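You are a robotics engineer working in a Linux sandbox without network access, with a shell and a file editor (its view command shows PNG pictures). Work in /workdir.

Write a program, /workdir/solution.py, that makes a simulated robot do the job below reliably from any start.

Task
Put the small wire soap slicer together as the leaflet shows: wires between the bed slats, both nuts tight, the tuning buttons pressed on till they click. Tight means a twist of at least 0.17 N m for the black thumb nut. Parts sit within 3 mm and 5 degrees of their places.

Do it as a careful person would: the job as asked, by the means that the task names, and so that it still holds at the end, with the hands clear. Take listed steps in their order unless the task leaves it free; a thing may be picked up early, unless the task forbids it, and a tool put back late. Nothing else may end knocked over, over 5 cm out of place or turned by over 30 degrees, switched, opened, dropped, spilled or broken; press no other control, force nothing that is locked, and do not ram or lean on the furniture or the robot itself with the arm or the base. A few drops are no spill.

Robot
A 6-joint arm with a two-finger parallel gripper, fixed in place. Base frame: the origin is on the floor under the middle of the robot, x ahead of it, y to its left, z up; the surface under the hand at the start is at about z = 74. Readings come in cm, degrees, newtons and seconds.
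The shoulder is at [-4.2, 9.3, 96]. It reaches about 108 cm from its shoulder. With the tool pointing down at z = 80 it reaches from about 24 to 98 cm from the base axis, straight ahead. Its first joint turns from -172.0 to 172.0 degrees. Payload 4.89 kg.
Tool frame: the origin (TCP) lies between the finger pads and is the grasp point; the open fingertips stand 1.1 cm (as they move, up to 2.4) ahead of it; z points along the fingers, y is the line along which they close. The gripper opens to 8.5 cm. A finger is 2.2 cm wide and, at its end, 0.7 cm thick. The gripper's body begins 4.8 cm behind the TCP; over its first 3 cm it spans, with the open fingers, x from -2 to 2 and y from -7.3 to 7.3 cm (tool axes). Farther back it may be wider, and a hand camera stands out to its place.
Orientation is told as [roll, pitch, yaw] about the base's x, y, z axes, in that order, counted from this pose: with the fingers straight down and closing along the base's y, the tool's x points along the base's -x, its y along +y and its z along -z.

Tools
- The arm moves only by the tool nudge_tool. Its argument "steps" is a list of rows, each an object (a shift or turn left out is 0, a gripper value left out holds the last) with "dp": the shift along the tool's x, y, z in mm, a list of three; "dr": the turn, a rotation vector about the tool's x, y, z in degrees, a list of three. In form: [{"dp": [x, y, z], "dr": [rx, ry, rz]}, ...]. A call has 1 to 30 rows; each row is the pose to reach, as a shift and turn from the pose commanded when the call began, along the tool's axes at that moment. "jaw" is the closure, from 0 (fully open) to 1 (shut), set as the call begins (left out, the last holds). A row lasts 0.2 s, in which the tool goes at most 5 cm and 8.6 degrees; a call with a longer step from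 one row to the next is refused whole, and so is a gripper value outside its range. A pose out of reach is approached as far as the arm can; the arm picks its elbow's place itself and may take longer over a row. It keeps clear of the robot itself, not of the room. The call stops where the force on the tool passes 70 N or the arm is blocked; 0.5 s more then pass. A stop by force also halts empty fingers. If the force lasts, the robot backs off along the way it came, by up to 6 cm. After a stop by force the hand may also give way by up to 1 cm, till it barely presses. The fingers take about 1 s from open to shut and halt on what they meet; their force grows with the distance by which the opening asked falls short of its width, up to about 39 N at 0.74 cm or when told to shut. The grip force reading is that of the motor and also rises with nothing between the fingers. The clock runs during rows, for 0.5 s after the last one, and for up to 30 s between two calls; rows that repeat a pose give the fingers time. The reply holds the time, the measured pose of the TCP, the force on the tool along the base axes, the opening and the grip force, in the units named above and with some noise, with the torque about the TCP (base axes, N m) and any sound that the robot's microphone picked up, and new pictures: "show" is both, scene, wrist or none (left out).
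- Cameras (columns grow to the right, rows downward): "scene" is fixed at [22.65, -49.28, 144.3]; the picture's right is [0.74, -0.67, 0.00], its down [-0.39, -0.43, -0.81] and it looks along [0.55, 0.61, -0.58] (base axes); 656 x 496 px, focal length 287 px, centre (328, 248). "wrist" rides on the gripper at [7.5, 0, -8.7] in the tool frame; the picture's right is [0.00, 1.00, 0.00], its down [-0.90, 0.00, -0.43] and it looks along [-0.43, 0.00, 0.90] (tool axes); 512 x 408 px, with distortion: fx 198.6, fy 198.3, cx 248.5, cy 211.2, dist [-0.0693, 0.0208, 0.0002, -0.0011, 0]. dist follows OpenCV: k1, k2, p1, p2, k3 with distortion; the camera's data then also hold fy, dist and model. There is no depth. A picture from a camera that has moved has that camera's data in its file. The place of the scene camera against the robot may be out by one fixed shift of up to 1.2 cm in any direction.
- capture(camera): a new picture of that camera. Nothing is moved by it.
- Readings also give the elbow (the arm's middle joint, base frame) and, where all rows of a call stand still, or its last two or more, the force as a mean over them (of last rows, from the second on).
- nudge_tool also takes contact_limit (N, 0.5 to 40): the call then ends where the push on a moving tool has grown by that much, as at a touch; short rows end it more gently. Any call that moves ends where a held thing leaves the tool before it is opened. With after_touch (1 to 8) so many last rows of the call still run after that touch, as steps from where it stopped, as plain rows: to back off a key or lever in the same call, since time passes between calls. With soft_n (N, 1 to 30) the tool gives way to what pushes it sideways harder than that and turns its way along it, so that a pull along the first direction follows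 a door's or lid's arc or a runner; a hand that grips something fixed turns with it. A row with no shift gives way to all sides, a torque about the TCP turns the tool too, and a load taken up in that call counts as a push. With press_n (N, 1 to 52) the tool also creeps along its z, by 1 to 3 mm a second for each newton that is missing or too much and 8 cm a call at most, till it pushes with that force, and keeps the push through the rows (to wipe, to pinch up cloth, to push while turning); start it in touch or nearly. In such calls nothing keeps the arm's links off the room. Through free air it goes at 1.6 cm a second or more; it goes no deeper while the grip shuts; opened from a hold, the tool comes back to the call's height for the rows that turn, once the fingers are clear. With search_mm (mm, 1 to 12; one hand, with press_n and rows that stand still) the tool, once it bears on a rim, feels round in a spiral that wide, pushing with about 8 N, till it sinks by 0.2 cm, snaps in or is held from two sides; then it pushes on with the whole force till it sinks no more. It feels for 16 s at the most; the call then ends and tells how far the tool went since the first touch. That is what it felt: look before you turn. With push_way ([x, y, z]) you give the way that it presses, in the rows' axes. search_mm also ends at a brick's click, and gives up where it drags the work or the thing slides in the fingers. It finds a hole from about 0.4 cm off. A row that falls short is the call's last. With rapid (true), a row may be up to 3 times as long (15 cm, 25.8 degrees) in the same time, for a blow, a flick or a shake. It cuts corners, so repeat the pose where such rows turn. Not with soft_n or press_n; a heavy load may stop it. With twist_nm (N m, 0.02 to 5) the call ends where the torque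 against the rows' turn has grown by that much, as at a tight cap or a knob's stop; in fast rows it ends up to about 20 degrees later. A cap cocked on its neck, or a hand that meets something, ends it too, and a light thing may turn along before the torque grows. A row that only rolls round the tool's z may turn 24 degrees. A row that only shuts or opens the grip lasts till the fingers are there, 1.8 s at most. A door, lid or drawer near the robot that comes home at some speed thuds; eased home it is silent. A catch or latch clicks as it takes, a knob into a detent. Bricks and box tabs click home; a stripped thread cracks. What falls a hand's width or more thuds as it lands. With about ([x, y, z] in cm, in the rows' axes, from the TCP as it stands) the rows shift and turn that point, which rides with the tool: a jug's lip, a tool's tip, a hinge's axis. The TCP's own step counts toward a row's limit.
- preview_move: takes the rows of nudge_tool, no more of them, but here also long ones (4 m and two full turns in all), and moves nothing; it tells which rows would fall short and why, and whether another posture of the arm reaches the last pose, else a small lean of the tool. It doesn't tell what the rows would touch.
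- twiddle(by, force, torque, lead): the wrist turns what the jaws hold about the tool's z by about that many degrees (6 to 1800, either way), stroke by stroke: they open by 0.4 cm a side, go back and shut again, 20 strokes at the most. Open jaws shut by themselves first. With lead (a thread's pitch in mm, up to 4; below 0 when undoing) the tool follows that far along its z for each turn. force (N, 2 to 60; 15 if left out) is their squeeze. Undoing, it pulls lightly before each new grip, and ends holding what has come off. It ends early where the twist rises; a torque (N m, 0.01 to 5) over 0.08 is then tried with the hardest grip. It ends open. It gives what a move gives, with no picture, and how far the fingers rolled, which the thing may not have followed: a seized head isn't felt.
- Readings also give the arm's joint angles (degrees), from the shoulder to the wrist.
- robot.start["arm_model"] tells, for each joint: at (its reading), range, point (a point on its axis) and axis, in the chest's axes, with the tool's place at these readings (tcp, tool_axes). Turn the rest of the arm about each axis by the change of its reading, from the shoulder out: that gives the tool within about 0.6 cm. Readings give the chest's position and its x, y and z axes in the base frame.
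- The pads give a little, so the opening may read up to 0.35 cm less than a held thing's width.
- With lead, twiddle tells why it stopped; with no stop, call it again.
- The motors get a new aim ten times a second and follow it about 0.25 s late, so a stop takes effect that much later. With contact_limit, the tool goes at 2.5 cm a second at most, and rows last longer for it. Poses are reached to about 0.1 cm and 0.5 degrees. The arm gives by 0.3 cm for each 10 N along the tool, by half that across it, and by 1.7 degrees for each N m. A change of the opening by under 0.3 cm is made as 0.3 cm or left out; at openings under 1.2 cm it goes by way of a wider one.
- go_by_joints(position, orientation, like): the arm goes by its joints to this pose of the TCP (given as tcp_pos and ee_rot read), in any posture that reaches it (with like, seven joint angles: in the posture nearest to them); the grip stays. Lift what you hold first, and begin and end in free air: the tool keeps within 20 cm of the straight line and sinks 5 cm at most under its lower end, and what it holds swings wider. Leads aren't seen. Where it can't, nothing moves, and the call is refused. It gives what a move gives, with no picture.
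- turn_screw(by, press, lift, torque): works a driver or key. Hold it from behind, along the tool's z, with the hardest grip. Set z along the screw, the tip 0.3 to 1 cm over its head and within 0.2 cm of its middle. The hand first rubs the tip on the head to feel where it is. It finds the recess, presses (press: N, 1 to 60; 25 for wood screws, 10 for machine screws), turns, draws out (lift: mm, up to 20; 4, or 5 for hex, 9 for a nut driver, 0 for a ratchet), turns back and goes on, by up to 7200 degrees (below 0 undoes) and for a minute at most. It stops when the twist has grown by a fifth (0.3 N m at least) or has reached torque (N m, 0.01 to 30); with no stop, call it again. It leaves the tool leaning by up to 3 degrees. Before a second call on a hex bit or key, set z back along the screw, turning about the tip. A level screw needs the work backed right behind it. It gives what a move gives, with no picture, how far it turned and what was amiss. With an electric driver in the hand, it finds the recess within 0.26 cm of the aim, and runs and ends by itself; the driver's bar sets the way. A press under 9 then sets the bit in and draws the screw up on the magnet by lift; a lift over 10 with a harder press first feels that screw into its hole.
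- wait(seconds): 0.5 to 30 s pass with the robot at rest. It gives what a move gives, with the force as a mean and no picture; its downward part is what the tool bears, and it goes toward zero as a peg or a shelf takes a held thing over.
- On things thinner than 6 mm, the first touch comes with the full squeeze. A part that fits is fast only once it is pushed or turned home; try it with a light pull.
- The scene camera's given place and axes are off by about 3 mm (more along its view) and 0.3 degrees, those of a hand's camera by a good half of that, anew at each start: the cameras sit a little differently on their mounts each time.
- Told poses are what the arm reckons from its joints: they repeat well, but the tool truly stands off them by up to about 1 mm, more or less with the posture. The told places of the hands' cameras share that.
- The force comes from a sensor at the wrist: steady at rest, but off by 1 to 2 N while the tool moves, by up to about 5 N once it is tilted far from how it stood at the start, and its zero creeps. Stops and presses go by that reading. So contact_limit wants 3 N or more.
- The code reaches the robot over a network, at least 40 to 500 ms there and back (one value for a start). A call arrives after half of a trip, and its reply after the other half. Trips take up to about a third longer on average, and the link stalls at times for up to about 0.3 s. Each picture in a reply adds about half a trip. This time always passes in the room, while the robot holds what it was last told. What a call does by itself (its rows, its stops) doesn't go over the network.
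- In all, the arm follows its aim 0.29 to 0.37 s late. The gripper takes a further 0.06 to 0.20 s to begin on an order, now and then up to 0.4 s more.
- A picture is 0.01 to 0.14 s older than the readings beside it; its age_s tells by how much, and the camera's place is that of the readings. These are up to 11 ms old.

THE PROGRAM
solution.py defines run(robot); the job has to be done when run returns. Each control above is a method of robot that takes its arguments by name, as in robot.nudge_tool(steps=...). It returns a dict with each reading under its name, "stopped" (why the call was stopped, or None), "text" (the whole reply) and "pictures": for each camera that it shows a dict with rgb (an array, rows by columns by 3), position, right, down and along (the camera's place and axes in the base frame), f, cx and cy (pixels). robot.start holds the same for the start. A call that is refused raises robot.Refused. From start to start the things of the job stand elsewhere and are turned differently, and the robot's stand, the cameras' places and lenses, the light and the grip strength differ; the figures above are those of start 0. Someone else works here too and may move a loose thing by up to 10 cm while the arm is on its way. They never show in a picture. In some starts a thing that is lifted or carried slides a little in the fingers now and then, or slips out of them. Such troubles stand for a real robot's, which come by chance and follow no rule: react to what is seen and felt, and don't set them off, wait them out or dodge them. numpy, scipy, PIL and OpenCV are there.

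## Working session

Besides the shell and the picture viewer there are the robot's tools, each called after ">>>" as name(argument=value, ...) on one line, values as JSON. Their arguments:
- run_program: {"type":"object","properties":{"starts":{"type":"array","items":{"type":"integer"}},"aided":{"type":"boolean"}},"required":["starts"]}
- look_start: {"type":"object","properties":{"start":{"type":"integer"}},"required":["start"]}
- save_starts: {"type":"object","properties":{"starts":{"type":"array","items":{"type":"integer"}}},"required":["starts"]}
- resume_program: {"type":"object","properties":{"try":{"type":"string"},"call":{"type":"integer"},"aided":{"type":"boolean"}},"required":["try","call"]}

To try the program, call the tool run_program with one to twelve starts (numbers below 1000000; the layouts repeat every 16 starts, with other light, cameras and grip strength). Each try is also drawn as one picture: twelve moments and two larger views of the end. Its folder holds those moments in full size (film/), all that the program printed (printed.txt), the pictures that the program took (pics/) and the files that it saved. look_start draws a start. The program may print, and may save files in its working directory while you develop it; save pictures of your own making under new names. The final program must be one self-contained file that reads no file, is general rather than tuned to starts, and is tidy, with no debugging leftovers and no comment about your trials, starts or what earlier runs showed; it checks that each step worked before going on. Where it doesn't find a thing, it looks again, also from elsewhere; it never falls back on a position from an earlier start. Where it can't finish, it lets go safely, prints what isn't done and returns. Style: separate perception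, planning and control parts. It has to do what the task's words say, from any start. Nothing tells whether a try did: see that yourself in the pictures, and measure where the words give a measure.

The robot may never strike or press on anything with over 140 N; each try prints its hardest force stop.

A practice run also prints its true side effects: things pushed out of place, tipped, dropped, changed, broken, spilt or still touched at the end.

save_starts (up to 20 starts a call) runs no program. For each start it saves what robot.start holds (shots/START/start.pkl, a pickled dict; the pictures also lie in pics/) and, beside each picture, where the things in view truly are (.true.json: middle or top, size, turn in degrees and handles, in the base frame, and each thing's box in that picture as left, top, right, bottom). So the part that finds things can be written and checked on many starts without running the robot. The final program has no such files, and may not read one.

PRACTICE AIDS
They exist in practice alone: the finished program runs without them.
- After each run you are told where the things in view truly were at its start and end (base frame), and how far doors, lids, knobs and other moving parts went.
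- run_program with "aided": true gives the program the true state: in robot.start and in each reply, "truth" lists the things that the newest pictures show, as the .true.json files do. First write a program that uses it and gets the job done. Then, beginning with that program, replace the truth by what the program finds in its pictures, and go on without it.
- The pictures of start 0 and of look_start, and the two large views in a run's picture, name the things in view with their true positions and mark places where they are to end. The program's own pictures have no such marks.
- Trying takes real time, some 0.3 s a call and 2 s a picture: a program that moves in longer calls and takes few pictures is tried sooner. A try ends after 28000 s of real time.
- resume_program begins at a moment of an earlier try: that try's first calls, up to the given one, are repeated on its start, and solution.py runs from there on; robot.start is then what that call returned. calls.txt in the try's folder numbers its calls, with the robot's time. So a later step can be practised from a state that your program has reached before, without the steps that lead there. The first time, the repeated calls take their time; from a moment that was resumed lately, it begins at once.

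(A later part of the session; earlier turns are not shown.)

>>> run_program(starts=[89,90,92,93,110,96,97,98,99,101,102,107])

```text
start 89: the program ran to its end; ended at 1102 s after 450 calls; force stops 0; side effects: none; picture: runs/029_start89/film.png
truly, at the start (base frame, cm): slicer frame middle [39.8, 51.1, 76.8], turned -162.0 degrees; four wire arm middle [18.6, 79.6, 81.0], turned -39.0 degrees; bed slat middle [61.0, 44.7, 76.7], turned -45.0 degrees; bed slat middle [64.4, 41.4, 76.7], turned -45.0 degrees; bed slat middle [67.7, 38.0, 76.7], turned -45.0 degrees; bed slat middle [71.0, 34.7, 76.7], turned -45.0 degrees; bed slat middle [74.3, 31.4, 76.7], turned -45.0 degrees; bearing strap middle [80.8, 24.2, 74.4], turned 83.0 degrees; bearing strap middle [53.7, 21.6, 75.1], turned 117.0 degrees; tuning button middle [3.4, 71.3, 75.5], turned 11.0 degrees; tuning button middle [7.5, 70.2, 75.5], turned -39.0 degrees; tuning button middle [11.8, 66.7, 75.5], turned -39.0 degrees; tuning button middle [16.0, 63.3, 75.5], turned -39.0 degrees; black thumb nut middle [51.3, 33.7, 75.5], turned -45.0 degrees; black thumb nut middle [63.3, 21.7, 75.5], turned -45.0 degrees; slicer parts board middle [63.0, 33.3, 74.4], turned -45.0 degrees
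truly, at the end (base frame, cm): slicer frame middle [39.7, 51.2, 76.8], turned -162.0 degrees; four wire arm middle [39.2, 52.8, 82.8], turned -162.0 degrees; bed slat middle [44.6, 54.7, 78.9], turned -162.0 degrees; bed slat middle [42.0, 53.4, 78.1], turned -162.0 degrees; bed slat middle [39.3, 52.5, 78.1], turned -162.0 degrees; bed slat middle [36.6, 51.6, 78.1], turned -162.0 degrees; bed slat middle [33.9, 50.8, 78.1], turned -162.0 degrees; bearing strap middle [32.2, 41.1, 78.4], turned -162.0 degrees; bearing strap middle [51.8, 47.6, 78.4], turned -162.0 degrees; tuning button middle [32.6, 59.2, 79.7], turned -28.0 degrees; tuning button middle [35.3, 60.1, 79.7], turned -65.0 degrees; tuning button middle [38.1, 61.0, 79.7], turned -66.0 degrees; tuning button middle [40.8, 61.9, 79.7], turned -80.0 degrees; black thumb nut middle [52.7, 45.1, 79.6], turned -85.0 degrees; black thumb nut middle [32.9, 38.6, 79.6], turned 57.0 degrees; slicer parts board middle [63.0, 33.3, 74.4], turned -45.0 degrees
Trying again: the slat slipped from the fingers.
Trying again: the strap slipped from the fingers.
Not done: a mounted slat was not seen in its seat at the end.

start 90: the program ran to its end; ended at 1059 s after 402 calls; force stops 0; side effects: none; picture: runs/029_start90/film.png
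truly, at the start (base frame, cm): slicer frame middle [47.8, 60.2, 76.8], turned 173.0 degrees; four wire arm middle [29.1, 85.9, 81.0], turned -46.0 degrees; bed slat middle [68.1, 51.7, 76.7], turned -45.0 degrees; bed slat middle [71.5, 48.4, 76.7], turned -45.0 degrees; bed slat middle [74.8, 45.1, 76.7], turned -45.0 degrees; bed slat middle [78.1, 41.8, 76.7], turned -45.0 degrees; bed slat middle [81.4, 38.4, 76.7], turned -45.0 degrees; bearing strap middle [55.5, 32.0, 74.9], turned 174.0 degrees; bearing strap middle [66.5, 34.7, 75.2], turned -42.0 degrees; tuning button middle [14.0, 82.9, 75.5], turned 98.0 degrees; tuning button middle [16.9, 78.0, 75.5], turned -46.0 degrees; tuning button middle [20.7, 74.0, 75.5], turned -46.0 degrees; tuning button middle [25.3, 71.7, 75.5], turned 95.0 degrees; black thumb nut middle [58.4, 40.7, 75.5], turned -45.0 degrees; black thumb nut middle [70.4, 28.7, 75.5], turned -45.0 degrees
truly, at the end (base frame, cm): slicer frame middle [47.8, 60.2, 76.8], turned 173.0 degrees; four wire arm middle [47.9, 61.9, 82.8], turned 173.0 degrees; bed slat middle [53.6, 60.9, 78.1], turned 173.0 degrees; bed slat middle [50.7, 61.2, 78.1], turned 173.0 degrees; bed slat middle [47.9, 61.6, 78.1], turned 173.0 degrees; bed slat middle [45.1, 62.0, 78.1], turned 173.0 degrees; bed slat middle [42.2, 62.2, 78.1], turned 173.0 degrees; bearing strap middle [36.6, 54.3, 78.4], turned -7.0 degrees; bearing strap middle [57.2, 51.8, 78.4], turned -7.0 degrees; tuning button middle [44.6, 70.5, 79.7], turned 38.0 degrees; tuning button middle [47.5, 70.1, 79.7], turned -97.0 degrees; tuning button middle [50.3, 69.8, 79.7], turned -119.0 degrees; tuning button middle [53.1, 69.4, 79.7], turned 44.0 degrees; black thumb nut middle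 [56.9, 49.2, 79.6], turned 70.0 degrees; black thumb nut middle [36.2, 51.7, 79.6], turned 41.0 degrees; soap slicer leaflet middle [68.6, 81.0, 87.3], turned -44.0 degrees
Trying again: the slat slipped from the fingers.
The slicer is assembled.

start 92: the program ran to its end; ended at 1098 s after 442 calls; force stops 0; side effects: none; picture: runs/029_start92/film.png
truly, at the start (base frame, cm): slicer frame middle [62.2, 57.2, 76.8], turned -137.0 degrees; four wire arm middle [40.6, 83.3, 81.0], turned -30.0 degrees; bed slat middle [82.8, 43.4, 76.7], turned -46.0 degrees; bed slat middle [86.1, 40.0, 76.7], turned -46.0 degrees; bed slat middle [89.3, 36.6, 76.7], turned -46.0 degrees; bed slat middle [92.6, 33.2, 76.7], turned -46.0 degrees; bed slat middle [95.8, 29.8, 76.7], turned -46.0 degrees; bearing strap middle [60.5, 35.9, 74.4], turned 79.0 degrees; bearing strap middle [67.0, 29.3, 75.2], turned -23.0 degrees; tuning button middle [28.3, 72.4, 75.5], turned -45.0 degrees; tuning button middle [32.1, 67.7, 75.5], turned 162.0 degrees; tuning button middle [36.1, 64.7, 75.5], turned -45.0 degrees; tuning button middle [40.0, 60.8, 75.5], turned -45.0 degrees; black thumb nut middle [72.8, 32.6, 75.5], turned -46.0 degrees; black thumb nut middle [84.6, 20.3, 75.5], turned -46.0 degrees
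truly, at the end (base frame, cm): slicer frame middle [61.9, 57.3, 76.8], turned -139.0 degrees; four wire arm middle [60.7, 58.5, 82.8], turned -138.0 degrees; bed slat middle [65.3, 62.1, 78.1], turned -139.0 degrees; bed slat middle [63.2, 60.2, 78.1], turned -138.0 degrees; bed slat middle [61.0, 58.3, 78.1], turned -139.0 degrees; bed slat middle [58.9, 56.4, 78.1], turned -139.0 degrees; bed slat middle [56.7, 54.5, 78.1], turned -139.0 degrees; bearing strap middle [74.5, 58.7, 78.4], turned -139.0 degrees; bearing strap middle [58.9, 44.9, 78.4], turned 41.0 degrees; tuning button middle [52.1, 61.7, 79.7], turned -64.0 degrees; tuning button middle [54.3, 63.6, 79.7], turned 145.0 degrees; tuning button middle [56.4, 65.5, 79.7], turned -64.0 degrees; tuning button middle [58.6, 67.4, 79.7], turned -49.0 degrees; black thumb nut middle [76.3, 56.7, 79.6], turned -47.0 degrees; black thumb nut middle [60.6, 43.0, 79.6], turned 94.0 degrees; soap slicer leaflet middle [89.0, 72.8, 87.3], turned -34.0 degrees
The slicer is assembled.

start 93: the program ran to its end; ended at 1040 s after 394 calls; force stops 0; side effects: none; picture: runs/029_start93/film.png
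truly, at the start (base frame, cm): slicer frame middle [41.3, 57.6, 76.8], turned -38.0 degrees; four wire arm middle [17.5, 81.7, 81.0], turned -41.0 degrees; bed slat middle [60.7, 42.7, 76.7], turned -49.0 degrees; bed slat middle [63.8, 39.1, 76.7], turned -49.0 degrees; bed slat middle [66.9, 35.6, 76.7], turned -49.0 degrees; bed slat middle [70.0, 32.0, 76.7], turned -49.0 degrees; bed slat middle [73.1, 28.5, 76.7], turned -49.0 degrees; bearing strap middle [37.4, 36.9, 74.4], turned -169.0 degrees; bearing strap middle [55.8, 17.5, 75.2], turned -135.0 degrees; tuning button middle [6.9, 73.5, 75.5], turned -40.0 degrees; tuning button middle [11.1, 71.1, 75.5], turned -41.0 degrees; tuning button middle [15.2, 67.5, 75.5], turned -41.0 degrees; tuning button middle [20.5, 63.2, 75.5], turned -155.0 degrees; black thumb nut middle [50.3, 32.4, 75.5], turned -49.0 degrees; black thumb nut middle [62.6, 18.4, 75.5], turned 169.0 degrees; slicer parts board middle [61.9, 31.2, 74.4], turned -49.0 degrees
truly, at the end (base frame, cm): slicer frame middle [41.2, 57.5, 76.8], turned -38.0 degrees; four wire arm middle [40.1, 56.2, 82.8], turned -38.0 degrees; bed slat middle [35.6, 59.7, 78.9], turned -38.0 degrees; bed slat middle [38.1, 58.2, 78.1], turned -38.0 degrees; bed slat middle [40.3, 56.4, 78.1], turned -38.0 degrees; bed slat middle [42.6, 54.7, 78.1], turned -38.0 degrees; bed slat middle [44.8, 53.0, 78.1], turned -38.0 degrees; bearing strap middle [37.4, 69.6, 78.4], turned 142.0 degrees; bearing strap middle [53.9, 56.9, 78.4], turned -38.0 degrees; tuning button middle [38.5, 47.2, 79.7], turned -122.0 degrees; tuning button middle [36.3, 48.9, 79.7], turned -123.0 degrees; tuning button middle [34.0, 50.7, 79.7], turned -124.0 degrees; tuning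 button middle [31.8, 52.4, 79.7], turned -118.0 degrees; black thumb nut middle [39.0, 71.7, 79.6], turned 46.0 degrees; black thumb nut middle [55.5, 59.0, 79.6], turned -134.0 degrees; soap slicer leaflet middle [62.4, 75.5, 87.3], turned -43.0 degrees
Trying again: the slat is not where it was.
Not done: a mounted slat was not seen in its seat at the end.

start 110: the program ran to its end; ended at 1023 s after 415 calls; force stops 0; side effects: none; picture: runs/029_start110/film.png
truly, at the start (base frame, cm): slicer frame middle [56.2, 69.1, 76.8], turned 41.0 degrees; four wire arm middle [36.8, 91.8, 81.0], turned -30.0 degrees; bed slat middle [75.2, 58.8, 76.7], turned -45.0 degrees; bed slat middle [78.5, 55.5, 76.7], turned -45.0 degrees; bed slat middle [81.8, 52.1, 76.7], turned -45.0 degrees; bed slat middle [85.2, 48.8, 76.7], turned -45.0 degrees; bed slat middle [88.5, 45.5, 76.7], turned -45.0 degrees; bearing strap middle [53.8, 47.4, 74.4], turned -90.0 degrees; bearing strap middle [83.8, 30.2, 74.4], turned -8.0 degrees; tuning button middle [22.5, 83.6, 75.5], turned -30.0 degrees; tuning button middle [27.2, 80.8, 75.5], turned -30.0 degrees; tuning button middle [31.3, 80.5, 75.5], turned 7.0 degrees; tuning button middle [38.8, 75.5, 75.5], turned -135.0 degrees; black thumb nut middle [63.5, 47.8, 75.5], turned -179.0 degrees; black thumb nut middle [77.5, 35.8, 75.5], turned -45.0 degrees
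truly, at the end (base frame, cm): slicer frame middle [53.5, 65.6, 76.8], turned 63.0 degrees; four wire arm middle [55.0, 64.8, 82.8], turned 63.0 degrees; bed slat middle [52.1, 59.9, 78.1], turned 63.0 degrees; bed slat middle [53.4, 62.4, 78.1], turned 63.0 degrees; bed slat middle [54.7, 65.0, 78.1], turned 63.0 degrees; bed slat middle [56.1, 67.5, 78.1], turned 63.0 degrees; bed slat middle [57.3, 70.1, 78.1], turned 63.0 degrees; bearing strap middle [42.3, 59.5, 78.4], turned -117.0 degrees; bearing strap middle [51.6, 78.1, 78.4], turned 63.0 degrees; tuning button middle [64.2, 65.0, 79.7], turned -57.0 degrees; tuning button middle [62.9, 62.4, 79.7], turned -57.0 degrees; tuning button middle [61.6, 59.9, 79.7], turned -19.0 degrees; tuning button middle [60.3, 57.3, 79.7], turned -162.0 degrees; black thumb nut middle [40.0, 60.7, 79.6], turned -175.0 degrees; black thumb nut middle [49.4, 79.3, 79.6], turned 97.0 degrees; slicer arm board middle [34.9, 88.5, 74.4], turned -30.0 degrees
The slicer is assembled.

start 96: the program ran to its end; ended at 1052 s after 453 calls; force stops 0; side effects: none; picture: runs/029_start96/film.png
truly, at the start (base frame, cm): slicer frame middle [52.0, 44.7, 76.8], turned 162.0 degrees; four wire arm middle [32.3, 69.2, 81.0], turned -38.0 degrees; bed slat middle [71.7, 34.0, 76.7], turned -45.0 degrees; bed slat middle [75.0, 30.7, 76.7], turned -45.0 degrees; bed slat middle [78.3, 27.4, 76.7], turned -45.0 degrees; bed slat middle [81.6, 24.1, 76.7], turned -45.0 degrees; bed slat middle [85.0, 20.8, 76.7], turned -45.0 degrees; bearing strap middle [82.8, 5.7, 74.4], turned -122.0 degrees; bearing strap middle [59.7, 13.2, 74.4], turned -135.0 degrees; tuning button middle [17.0, 63.1, 75.5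], turned -38.0 degrees; tuning button middle [21.3, 59.7, 75.5], turned -38.0 degrees; tuning button middle [25.6, 56.3, 75.5], turned -38.0 degrees; tuning button middle [29.9, 52.9, 75.5], turned -38.0 degrees; black thumb nut middle [61.9, 23.1, 75.5], turned -45.0 degrees; black thumb nut middle [74.0, 11.0, 75.5], turned -45.0 degrees; slicer arm board middle [29.9, 66.2, 74.4], turned -38.0 degrees
truly, at the end (base frame, cm): slicer frame middle [52.0, 44.6, 76.8], turned 162.0 degrees; four wire arm middle [52.5, 46.3, 82.8], turned 162.0 degrees; bed slat middle [57.8, 44.1, 78.1], turned 162.0 degrees; bed slat middle [55.1, 45.0, 78.1], turned 162.0 degrees; bed slat middle [52.4, 45.9, 78.1], turned 162.0 degrees; bed slat middle [49.6, 46.8, 78.1], turned 162.0 degrees; bed slat middle [47.0, 47.7, 78.1], turned 162.0 degrees; bearing strap middle [39.9, 41.0, 78.4], turned -18.0 degrees; bearing strap middle [59.6, 34.4, 78.4], turned -18.0 degrees; tuning button middle [51.0, 55.3, 79.7], turned -101.0 degrees; tuning button middle [53.7, 54.4, 79.7], turned -87.0 degrees; tuning button middle [56.4, 53.5, 79.7], turned -87.0 degrees; tuning button middle [59.1, 52.6, 79.7], turned -104.0 degrees; black thumb nut middle [58.8, 32.0, 79.6], turned 73.0 degrees; black thumb nut middle [39.0, 38.5, 79.6], turned 34.0 degrees; soap slicer leaflet middle [75.6, 61.4, 87.3], turned -45.0 degrees
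Trying again: the button is not where it was.
The slicer is assembled.

start 97: the program ran to its end; ended at 1091 s after 435 calls; force stops 0; side effects: none; picture: runs/029_start97/film.png
truly, at the start (base frame, cm): slicer frame middle [66.2, 53.9, 76.8], turned -49.0 degrees; four wire arm middle [45.3, 76.5, 81.0], turned -56.0 degrees; bed slat middle [81.2, 44.3, 76.7], turned -44.0 degrees; bed slat middle [84.6, 41.0, 76.7], turned -44.0 degrees; bed slat middle [88.0, 37.8, 76.7], turned -44.0 degrees; bed slat middle [91.4, 34.5, 76.7], turned -44.0 degrees; bed slat middle [94.8, 31.3, 76.7], turned -44.0 degrees; bearing strap middle [59.3, 36.6, 74.4], turned 41.0 degrees; bearing strap middle [96.7, 20.2, 74.4], turned -118.0 degrees; tuning button middle [28.8, 75.3, 75.5], turned -56.0 degrees; tuning button middle [31.9, 70.7, 75.5], turned -56.0 degrees; tuning button middle [35.0, 66.2, 75.5], turned -56.0 degrees; tuning button middle [38.1, 61.6, 75.5], turned -56.0 degrees; black thumb nut middle [71.7, 33.1, 75.5], turned -44.0 degrees; black thumb nut middle [84.3, 20.2, 75.5], turned -93.0 degrees
truly, at the end (base frame, cm): slicer frame middle [65.3, 53.0, 76.8], turned -49.0 degrees; four wire arm middle [64.0, 51.9, 82.8], turned -49.0 degrees; bed slat middle [60.6, 56.5, 78.1], turned -48.0 degrees; bed slat middle [62.4, 54.3, 78.1], turned -49.0 degrees; bed slat middle [64.4, 52.2, 78.1], turned -48.0 degrees; bed slat middle [66.2, 50.0, 78.1], turned -48.0 degrees; bed slat middle [68.1, 47.9, 78.1], turned -49.0 degrees; bearing strap middle [63.9, 65.7, 78.4], turned -49.0 degrees; bearing strap middle [77.6, 50.1, 78.4], turned 132.0 degrees; tuning button middle [60.7, 43.4, 79.7], turned -170.0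 degrees; tuning button middle [58.9, 45.5, 79.7], turned -134.0 degrees; tuning button middle [57.0, 47.7, 79.7], turned -118.0 degrees; tuning button middle [55.1, 49.8, 79.7], turned -15.0 degrees; black thumb nut middle [65.9, 67.4, 79.6], turned 47.0 degrees; black thumb nut middle [79.6, 51.8, 79.6], turned -58.0 degrees; soap slicer leaflet middle [85.0, 76.2, 87.3], turned -44.0 degrees
Trying again: the nut slipped from the fingers.
Trying again: the button slipped from the fingers.
The slicer is assembled.

start 98: the program ran to its end; ended at 1119 s after 450 calls; force stops 0; side effects: none; picture: runs/029_start98/film.png
truly, at the start (base frame, cm): slicer frame middle [64.1, 51.3, 76.8], turned -50.0 degrees; four wire arm middle [42.9, 71.6, 81.0], turned -35.0 degrees; bed slat middle [78.7, 41.1, 76.7], turned -45.0 degrees; bed slat middle [82.0, 37.8, 76.7], turned -45.0 degrees; bed slat middle [85.4, 34.5, 76.7], turned -45.0 degrees; bed slat middle [88.7, 31.2, 76.7], turned -45.0 degrees; bed slat middle [92.0, 27.9, 76.7], turned -45.0 degrees; bearing strap middle [66.8, 25.6, 75.2], turned 70.0 degrees; bearing strap middle [56.0, 34.1, 74.4], turned -97.0 degrees; tuning button middle [28.0, 64.5, 75.5], turned -35.0 degrees; tuning button middle [32.5, 61.4, 75.5], turned -35.0 degrees; tuning button middle [37.0, 58.3, 75.5], turned -35.0 degrees; tuning button middle [41.6, 55.1, 75.5], turned -35.0 degrees; black thumb nut middle [69.0, 30.2, 75.5], turned -45.0 degrees; black thumb nut middle [80.0, 18.1, 75.5], turned -83.0 degrees; slicer parts board middle [80.7, 29.8, 74.4], turned -45.0 degrees
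truly, at the end (base frame, cm): slicer frame middle [64.1, 51.3, 76.8], turned -50.0 degrees; four wire arm middle [62.9, 50.3, 82.8], turned -50.0 degrees; bed slat middle [59.4, 54.9, 78.1], turned -50.0 degrees; bed slat middle [61.3, 52.7, 78.1], turned -50.0 degrees; bed slat middle [63.1, 50.5, 78.1], turned -50.0 degrees; bed slat middle [64.9, 48.2, 78.1], turned -50.0 degrees; bed slat middle [66.8, 46.1, 78.1], turned -50.0 degrees; bearing strap middle [76.5, 48.0, 78.4], turned 130.0 degrees; bearing strap middle [63.1, 64.1, 78.4], turned -50.0 degrees; tuning button middle [59.4, 41.8, 79.7], turned 84.0 degrees; tuning button middle [57.6, 44.0, 79.7], turned -117.0 degrees; tuning button middle [55.7, 46.2, 79.7], turned -99.0 degrees; tuning button middle [53.9, 48.4, 79.7], turned 5.0 degrees; black thumb nut middle [65.1, 65.7, 79.6], turned 41.0 degrees; black thumb nut middle [78.4, 49.6, 79.6], turned -36.0 degrees; soap slicer leaflet middle [81.8, 72.2, 87.3], turned -43.0 degrees
Trying again: the button slipped from the fingers.
The slicer is assembled.

start 99: the program ran to its end; ended at 1160 s after 411 calls; force stops 0; side effects: none; picture: runs/029_start99/film.png
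truly, at the start (base frame, cm): slicer frame middle [55.3, 62.8, 76.8], turned 51.0 degrees; four wire arm middle [32.5, 85.7, 81.0], turned -49.0 degrees; bed slat middle [75.2, 52.5, 76.7], turned 99.0 degrees; bed slat middle [79.7, 47.3, 76.7], turned -47.0 degrees; bed slat middle [82.9, 43.9, 76.7], turned -47.0 degrees; bed slat middle [86.1, 40.5, 76.7], turned -47.0 degrees; bed slat middle [89.3, 37.1, 76.7], turned -47.0 degrees; bearing strap middle [91.9, 22.6, 74.4], turned -27.0 degrees; bearing strap middle [68.0, 28.9, 75.2], turned -63.0 degrees; tuning button middle [15.1, 81.9, 75.5], turned -33.0 degrees; tuning button middle [20.0, 78.3, 75.5], turned -49.0 degrees; tuning button middle [23.6, 74.2, 75.5], turned -49.0 degrees; tuning button middle [27.2, 70.0, 75.5], turned -49.0 degrees; black thumb nut middle [66.4, 40.0, 75.5], turned -47.0 degrees; black thumb nut middle [78.1, 27.7, 75.5], turned -47.0 degrees
truly, at the end (base frame, cm): slicer frame middle [55.0, 62.8, 76.8], turned 53.0 degrees; four wire arm middle [56.3, 61.7, 82.8], turned 53.0 degrees; bed slat middle [52.7, 57.4, 78.1], turned 54.0 degrees; bed slat middle [54.3, 59.7, 78.1], turned 53.0 degrees; bed slat middle [56.0, 62.0, 78.1], turned 53.0 degrees; bed slat middle [57.8, 64.2, 78.1], turned 53.0 degrees; bed slat middle [59.5, 66.6, 78.1], turned 53.0 degrees; bearing strap middle [55.4, 75.5, 78.4], turned 53.0 degrees; bearing strap middle [42.9, 58.8, 78.4], turned -127.0 degrees; tuning button middle [65.4, 60.3, 79.7], turned -68.0 degrees; tuning button middle [63.7, 58.0, 79.7], turned -87.0 degrees; tuning button middle [61.9, 55.7, 79.7], turned -69.0 degrees; tuning button middle [60.2, 53.5, 79.7], turned -70.0 degrees; black thumb nut middle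 [40.9, 60.4, 79.6], turned -53.0 degrees; black thumb nut middle [53.3, 77.0, 79.6], turned 86.0 degrees; soap slicer leaflet middle [73.2, 86.4, 87.3], turned -56.0 degrees
Trying again: the button is not where it was.
The slicer is assembled.

start 101: the program ran to its end; ended at 996 s after 395 calls; force stops 0; side effects: none; picture: runs/029_start101/film.png
truly, at the start (base frame, cm): slicer frame middle [55.4, 52.5, 76.8], turned -38.0 degrees; four wire arm middle [33.0, 74.7, 81.0], turned -34.0 degrees; bed slat middle [69.6, 39.8, 76.7], turned 126.0 degrees; bed slat middle [74.7, 36.4, 76.7], turned -45.0 degrees; bed slat middle [78.0, 33.0, 76.7], turned -45.0 degrees; bed slat middle [81.4, 29.7, 76.7], turned -45.0 degrees; bed slat middle [84.7, 26.3, 76.7], turned -45.0 degrees; bearing strap middle [95.0, 25.5, 74.4], turned 99.0 degrees; bearing strap middle [50.9, 30.2, 74.4], turned 122.0 degrees; tuning button middle [18.2, 67.5, 75.5], turned -34.0 degrees; tuning button middle [22.7, 64.4, 75.5], turned -34.0 degrees; tuning button middle [27.3, 61.3, 75.5], turned -34.0 degrees; tuning button middle [32.9, 56.4, 75.5], turned -126.0 degrees; black thumb nut middle [61.7, 28.8, 75.5], turned -45.0 degrees; black thumb nut middle [75.6, 16.0, 75.5], turned 0.0 degrees; slicer arm board middle [30.9, 71.5, 74.4], turned -34.0 degrees
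truly, at the end (base frame, cm): slicer frame middle [55.3, 52.6, 76.8], turned -38.0 degrees; four wire arm middle [54.3, 51.2, 82.8], turned -38.0 degrees; bed slat middle [49.9, 55.0, 78.1], turned -38.0 degrees; bed slat middle [52.2, 53.3, 78.1], turned -38.0 degrees; bed slat middle [54.4, 51.6, 78.1], turned -38.0 degrees; bed slat middle [56.6, 49.8, 78.1], turned -38.0 degrees; bed slat middle [58.9, 48.0, 78.1], turned -38.0 degrees; bearing strap middle [67.9, 51.9, 78.4], turned -38.0 degrees; bearing strap middle [51.5, 64.7, 78.4], turned 142.0 degrees; tuning button middle [52.7, 42.2, 79.7], turned -117.0 degrees; tuning button middle [50.4, 43.9, 79.7], turned -102.0 degrees; tuning button middle [48.2, 45.7, 79.7], turned -102.0 degrees; tuning button middle [45.9, 47.4, 79.7], turned -73.0 degrees; black thumb nut middle [53.1, 66.8, 79.6], turned 50.0 degrees; black thumb nut middle [69.5, 54.0, 79.6], turned 60.0 degrees; soap slicer leaflet middle [77.1, 69.4, 87.3], turned -46.0 degrees
The slicer is assembled.

start 102: the program ran to its end; ended at 1041 s after 372 calls; force stops 0; side effects: none; picture: runs/029_start102/film.png
truly, at the start (base frame, cm): slicer frame middle [52.6, 50.0, 76.8], turned -35.0 degrees; four wire arm middle [35.3, 74.2, 81.0], turned -39.0 degrees; bed slat middle [72.1, 39.7, 76.7], turned -45.0 degrees; bed slat middle [75.4, 36.3, 76.7], turned -45.0 degrees; bed slat middle [78.7, 33.0, 76.7], turned -45.0 degrees; bed slat middle [82.0, 29.6, 76.7], turned -45.0 degrees; bed slat middle [83.8, 25.4, 76.7], turned -47.0 degrees; bearing strap middle [96.6, 27.2, 74.4], turned -78.0 degrees; bearing strap middle [64.8, 33.9, 75.2], turned 43.0 degrees; tuning button middle [23.8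, 67.1, 75.5], turned 107.0 degrees; tuning button middle [28.3, 61.4, 75.5], turned -39.0 degrees; tuning button middle [32.6, 57.9, 75.5], turned -39.0 degrees; black thumb nut middle [59.8, 28.7, 75.5], turned -30.0 degrees; black thumb nut middle [74.2, 16.6, 75.5], turned -45.0 degrees; slicer parts board middle [73.9, 28.3, 74.4], turned -45.0 degrees
truly, at the end (base frame, cm): slicer frame middle [52.6, 49.9, 76.8], turned -35.0 degrees; four wire arm middle [51.7, 48.5, 82.8], turned -35.0 degrees; bed slat middle [47.1, 52.2, 78.1], turned -35.0 degrees; bed slat middle [49.5, 50.4, 78.1], turned -35.0 degrees; bed slat middle [51.7, 48.8, 78.1], turned -35.0 degrees; bed slat middle [54.1, 47.2, 78.1], turned -35.0 degrees; bed slat middle [56.5, 45.5, 78.1], turned -35.0 degrees; bearing strap middle [65.3, 49.9, 78.4], turned 145.0 degrees; bearing strap middle [48.3, 61.9, 78.4], turned 145.0 degrees; tuning button middle [50.5, 39.4, 79.7], turned -119.0 degrees; tuning button middle [48.1, 41.1, 79.7], turned 42.0 degrees; tuning button middle [45.8, 42.7, 79.7], turned -107.0 degrees; tuning button middle [43.5, 44.4, 79.7], turned -120.0 degrees; black thumb nut middle [49.8, 64.0, 79.6], turned 69.0 degrees; black thumb nut middle [66.8, 52.0, 79.6], turned 17.0 degrees; soap slicer leaflet middle [79.1, 67.8, 87.3], turned -45.0 degrees
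The slicer is assembled.

start 107: the program ran to its end; ended at 933 s after 388 calls; force stops 0; side effects: none; picture: runs/029_start107/film.png
truly, at the start (base frame, cm): slicer frame middle [55.8, 44.1, 76.8], turned -46.0 degrees; four wire arm middle [37.7, 67.7, 81.0], turned -37.0 degrees; bed slat middle [75.2, 37.6, 76.7], turned -45.0 degrees; bed slat middle [78.5, 34.3, 76.7], turned -45.0 degrees; bed slat middle [81.8, 30.9, 76.7], turned -45.0 degrees; bed slat middle [85.2, 27.6, 76.7], turned -45.0 degrees; bed slat middle [88.5, 24.3, 76.7], turned -45.0 degrees; bearing strap middle [89.4, 13.3, 74.4], turned 44.0 degrees; bearing strap middle [60.0, 20.9, 75.0], turned 104.0 degrees; tuning button middle [22.6, 61.2, 75.5], turned -37.0 degrees; tuning button middle [25.7, 59.4, 75.5], turned -161.0 degrees; tuning button middle [31.4, 54.6, 75.5], turned -37.0 degrees; tuning button middle [35.8, 51.3, 75.5], turned -37.0 degrees; black thumb nut middle [64.6, 25.7, 75.5], turned 148.0 degrees; black thumb nut middle [77.5, 14.6, 75.5], turned -45.0 degrees; slicer arm board middle [35.5, 64.7, 74.4], turned -37.0 degrees
truly, at the end (base frame, cm): slicer frame middle [55.8, 44.1, 76.8], turned -46.0 degrees; four wire arm middle [54.5, 42.9, 82.8], turned -46.0 degrees; bed slat middle [50.9, 47.3, 78.1], turned -46.0 degrees; bed slat middle [52.9, 45.2, 78.1], turned -46.0 degrees; bed slat middle [54.8, 43.2, 78.1], turned -46.0 degrees; bed slat middle [56.8, 41.1, 78.1], turned -46.0 degrees; bed slat middle [58.8, 39.0, 78.1], turned -46.0 degrees; bearing strap middle [68.3, 41.6, 78.4], turned -46.0 degrees; bearing strap middle [53.9, 56.7, 78.4], turned 135.0 degrees; tuning button middle [51.7, 34.2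, 79.7], turned -114.0 degrees; tuning button middle [49.7, 36.2, 79.7], turned 168.0 degrees; tuning button middle [47.7, 38.3, 79.7], turned -97.0 degrees; tuning button middle [45.7, 40.4, 79.7], turned 12.0 degrees; black thumb nut middle [55.7, 58.5, 79.6], turned -118.0 degrees; black thumb nut middle [70.1, 43.5, 79.6], turned 9.0 degrees; soap slicer leaflet middle [75.2, 70.8, 87.3], turned -46.0 degrees
Trying again: the button is not where it was.
The slicer is assembled.
```

```bash
cd /workdir && ls runs/029_start93 runs/029_start93/pics | head -70; sed -n 1,75p runs/029_start93/calls.txt | cut -c1-200
```

```text
runs/029_start93:
calls.txt
film
film.png
pics
printed.txt
solution.py

runs/029_start93/pics:
000_scene.json
000_scene.png
000_wrist.json
000_wrist.png
002_wrist.json
002_wrist.png
005_wrist.json
005_wrist.png
008_wrist.json
008_wrist.png
010_wrist.json
010_wrist.png
014_wrist.json
014_wrist.png
017_wrist.json
017_wrist.png
020_wrist.json
020_wrist.png
023_wrist.json
023_wrist.png
027_wrist.json
027_wrist.png
035_wrist.json
035_wrist.png
043_wrist.json
043_wrist.png
046_wrist.json
046_wrist.png
054_wrist.json
054_wrist.png
060_wrist.json
060_wrist.png
062_wrist.json
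062_wrist.png
070_wrist.json
070_wrist.png
076_wrist.json
076_wrist.png
079_wrist.json
079_wrist.png
087_wrist.json
087_wrist.png
092_wrist.json
092_wrist.png
095_wrist.json
095_wrist.png
097_wrist.json
097_wrist.png
100_wrist.json
100_wrist.png
102_wrist.json
102_wrist.png
107_wrist.json
107_wrist.png
109_wrist.json
109_wrist.png
111_wrist.json
111_wrist.png
115_wrist.json
115_wrist.png
123_wrist.json
1 4.4 s nudge_tool
2 5.6 s nudge_tool
3 8.5 s nudge_tool
4 9.6 s nudge_tool
5 12.4 s nudge_tool
6 13.5 s nudge_tool
7 16.4 s nudge_tool
8 17.5 s nudge_tool
9 23.0 s nudge_tool
10 24.1 s nudge_tool
11 36.3 s nudge_tool
12 37.4 s nudge_tool
13 42.1 s nudge_tool
14 43.2 s nudge_tool
15 47.9 s nudge_tool
16 49.0 s nudge_tool
17 71.6 s nudge_tool
18 75.1 s nudge_tool
19 76.2 s nudge_tool
20 77.9 s nudge_tool
21 79.9 s nudge_tool
22 82.0 s nudge_tool
23 83.4 s nudge_tool
24 87.2 s nudge_tool
25 88.3 s nudge_tool
26 89.7 s go_by_joints
27 92.4 s nudge_tool
28 93.5 s go_by_joints
29 95.5 s nudge_tool
30 97.0 s nudge_tool
31 98.1 s nudge_tool
32 102.2 s nudge_tool
33 103.3 s nudge_tool
34 105.0 s nudge_tool
35 106.9 s nudge_tool
36 109.0 s nudge_tool
37 110.5 s nudge_tool
38 117.4 s nudge_tool
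39 118.5 s nudge_tool
40 120.0 s go_by_joints
41 122.5 s nudge_tool
42 124.4 s nudge_tool
43 125.9 s nudge_tool
44 127.0 s nudge_tool
45 130.9 s nudge_tool
46 132.0 s nudge_tool
47 133.7 s nudge_tool
48 135.6 s nudge_tool
49 137.7 s nudge_tool
50 139.1 s nudge_tool
51 146.0 s nudge_tool
52 147.1 s nudge_tool
53 148.6 s go_by_joints
54 151.1 s nudge_tool
55 153.0 s nudge_tool
56 154.5 s nudge_tool
57 155.6 s nudge_tool
58 159.5 s nudge_tool
59 160.6 s nudge_tool
60 162.2 s nudge_tool
61 164.1 s nudge_tool
62 166.2 s nudge_tool
63 167.8 s nudge_tool
64 174.1 s nudge_tool
65 175.2 s nudge_tool
66 176.7 s go_by_joints
67 179.1 s nudge_tool
68 181.0 s nudge_tool
69 182.5 s nudge_tool
70 183.6 s nudge_tool
71 187.5 s nudge_tool
72 188.6 s nudge_tool
73 192.5 s nudge_tool
74 193.6 s nudge_tool
75 198.1 s nudge_tool
```

View /workdir/runs/029_start93/film.png

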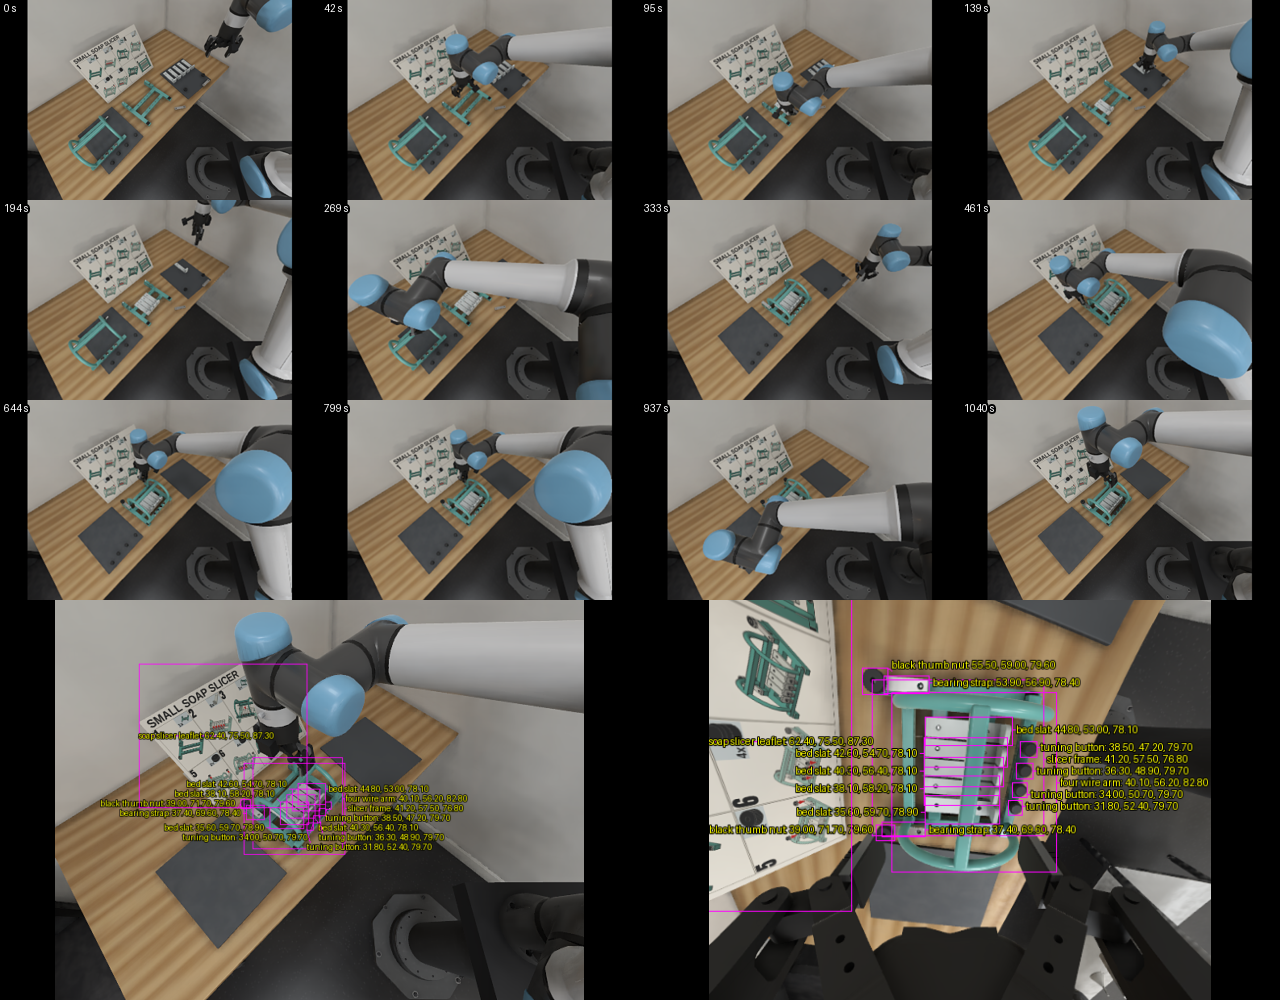

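```bash
cd /workdir && ls runs/029_start89/pics/*.png | sed 's/.*\///' | head -24 | tr '\n' ' '; sed -n 15,50p runs/029_start89/calls.txt | tr '\n' ';'; python - <<'EOF'
import cv2,numpy as np,glob
rows=[]
for s,idx in ((93,(10,11,13,14)),(89,(10,11,13,14))):
    f=sorted(glob.glob('runs/029_start%d/pics/*wrist.png'%s))
    r=[]
    for i in idx:
        im=cv2.imread(f[i])[60:330,110:400]; im=cv2.resize(im,None,fx=1.6,fy=1.6,interpolation=cv2.INTER_CUBIC); cv2.putText(im,'%d %s'%(s,f[i][-13:-10]),(5,20),0,.7,(0,0,255),2); r.append(im)
    rows.append(np.hstack(r))
cv2.imwrite('/tmp/v.png',np.vstack(rows))
EOF
```

```text
000_scene.png 000_wrist.png 002_wrist.png 005_wrist.png 007_wrist.png 010_wrist.png 013_wrist.png 016_wrist.png 019_wrist.png 022_wrist.png 025_wrist.png 033_wrist.png 039_wrist.png 042_wrist.png 050_wrist.png 052_wrist.png 058_wrist.png 061_wrist.png 069_wrist.png 074_wrist.png 077_wrist.png 088_wrist.png 091_wrist.png 093_wrist.png 15 44.1 s nudge_tool;16 44.9 s nudge_tool;17 65.0 s nudge_tool;18 65.8 s nudge_tool;19 67.2 s nudge_tool;20 68.8 s nudge_tool;21 70.8 s nudge_tool;22 72.1 s nudge_tool;23 78.8 s nudge_tool;24 79.6 s nudge_tool;25 80.8 s go_by_joints;26 83.0 s nudge_tool;27 84.7 s nudge_tool;28 85.9 s nudge_tool;29 86.8 s nudge_tool;30 92.1 s nudge_tool;31 93.0 s nudge_tool;32 94.3 s nudge_tool;33 96.0 s nudge_tool;34 97.8 s nudge_tool;35 99.1 s nudge_tool;36 108.4 s nudge_tool;37 109.3 s nudge_tool;38 112.9 s nudge_tool;39 113.7 s nudge_tool;40 114.8 s go_by_joints;41 117.1 s nudge_tool;42 118.8 s nudge_tool;43 120.0 s nudge_tool;44 120.8 s nudge_tool;45 125.9 s nudge_tool;46 126.8 s nudge_tool;47 128.2 s nudge_tool;48 129.8 s nudge_tool;49 131.5 s nudge_tool;50 132.7 s nudge_tool;
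```

View /tmp/v.png

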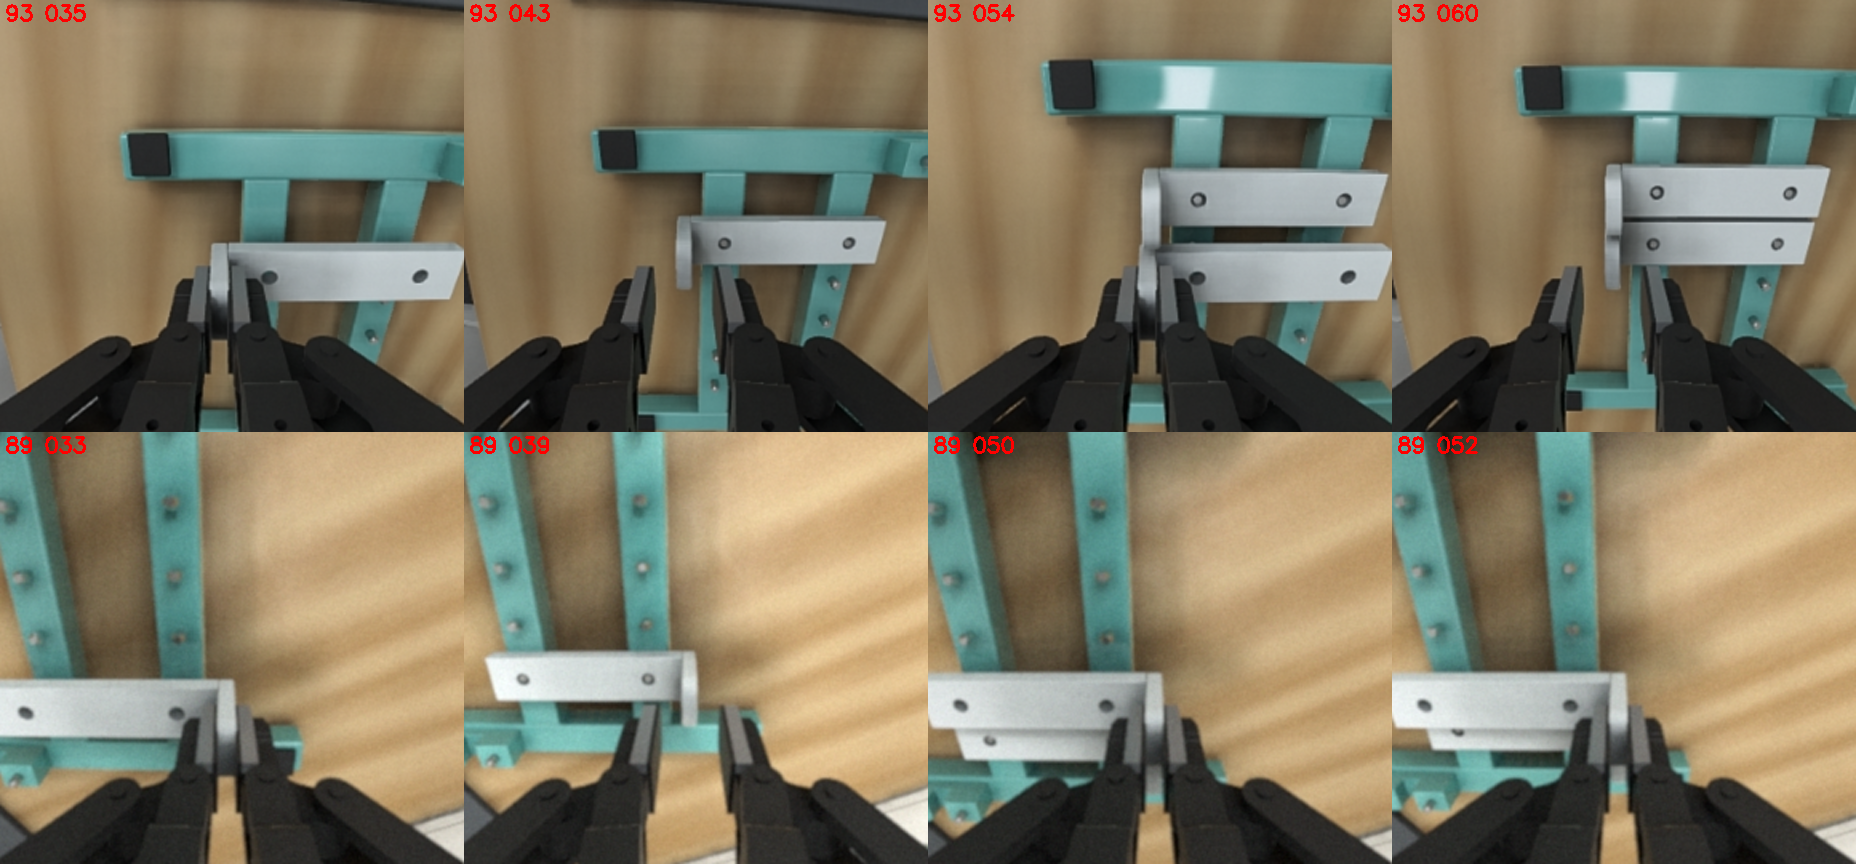

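```bash
cd /workdir && cat > dev/pics.py <<'EOF'
import cv2,numpy as np,glob,sys
f=sorted(glob.glob('/workdir/runs/%s/pics/*wrist.png'%sys.argv[1])); idx=range(int(sys.argv[2]),min(len(f),int(sys.argv[3])))
ims=[]
for i in idx:
    im=cv2.imread(f[i])[:340]; im=cv2.resize(im,None,fx=.9,fy=.9,interpolation=cv2.INTER_AREA); cv2.putText(im,'%d:%s'%(i,f[i][-13:-10]),(5,20),0,.7,(0,0,255),2); ims.append(im)
while len(ims)%4: ims.append(0*ims[0])
cv2.imwrite('/tmp/v.png',np.vstack([np.hstack(ims[k:k+4]) for k in range(0,len(ims),4)])); print(len(f))
EOF
python dev/pics.py 029_start93 28 48
```

```text
62
```

View /tmp/v.png

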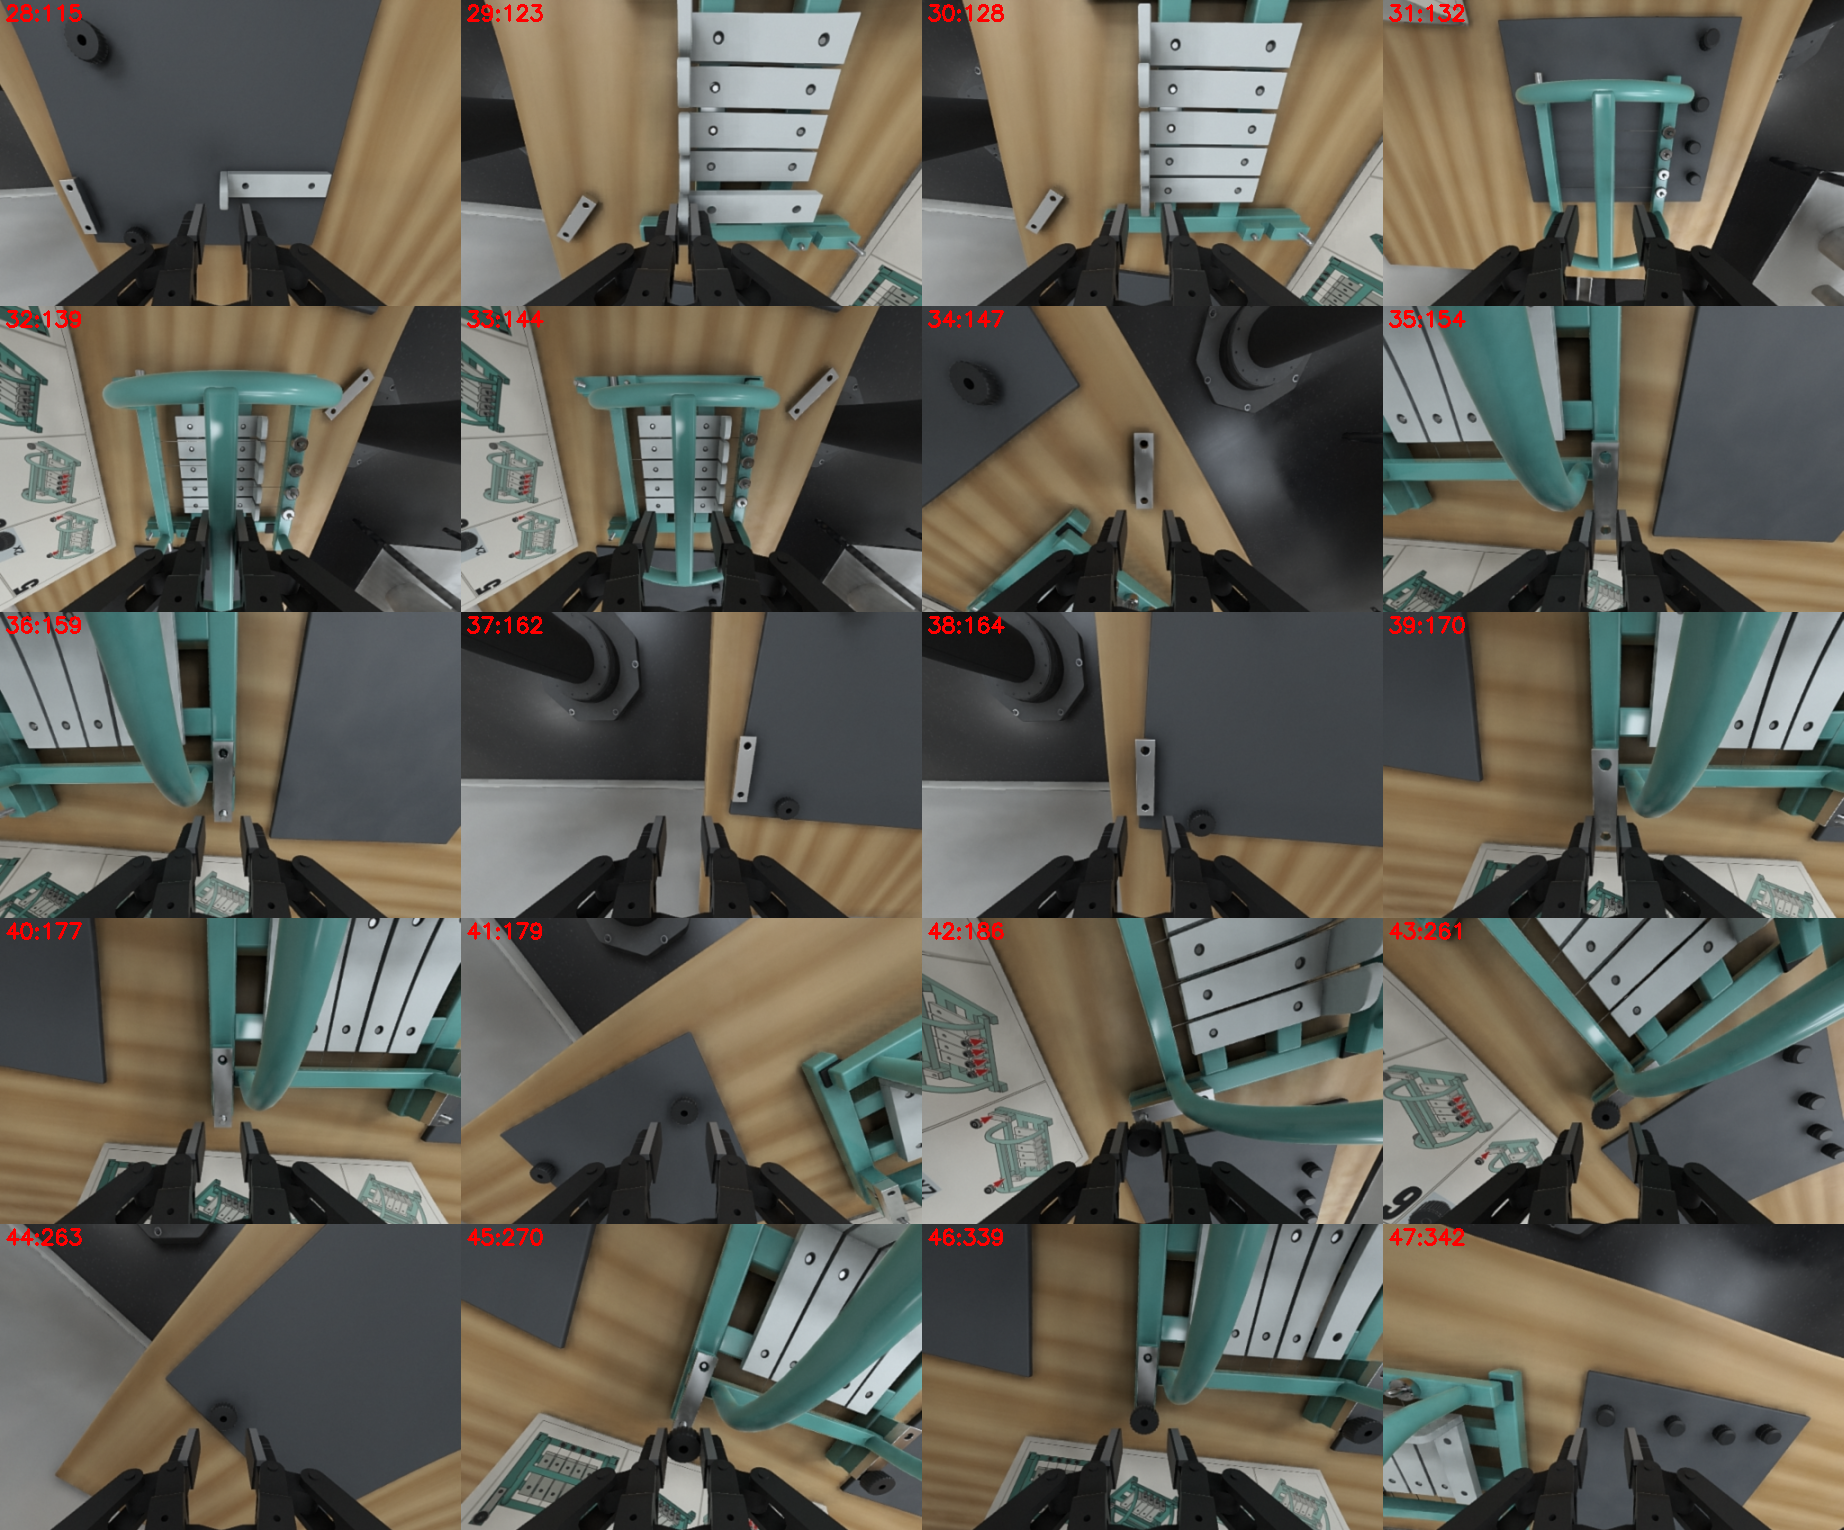

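```bash
cd /workdir && python - <<'EOF'
import cv2,numpy as np
r=[]
for n in (177,186,261,270,339):
    im=cv2.imread('runs/029_start93/pics/%03d_wrist.png'%n)[0:220,250:512]; im=cv2.resize(im,None,fx=2.2,fy=2.2,interpolation=cv2.INTER_CUBIC); cv2.putText(im,str(n),(5,20),0,.7,(0,0,255),2); r.append(im)
r.append(0*r[0])
cv2.imwrite('/tmp/w.png',np.vstack([np.hstack(r[:3]),np.hstack(r[3:])]))
EOF
python dev/pics.py 029_start89 48 68
```

```text
84
```

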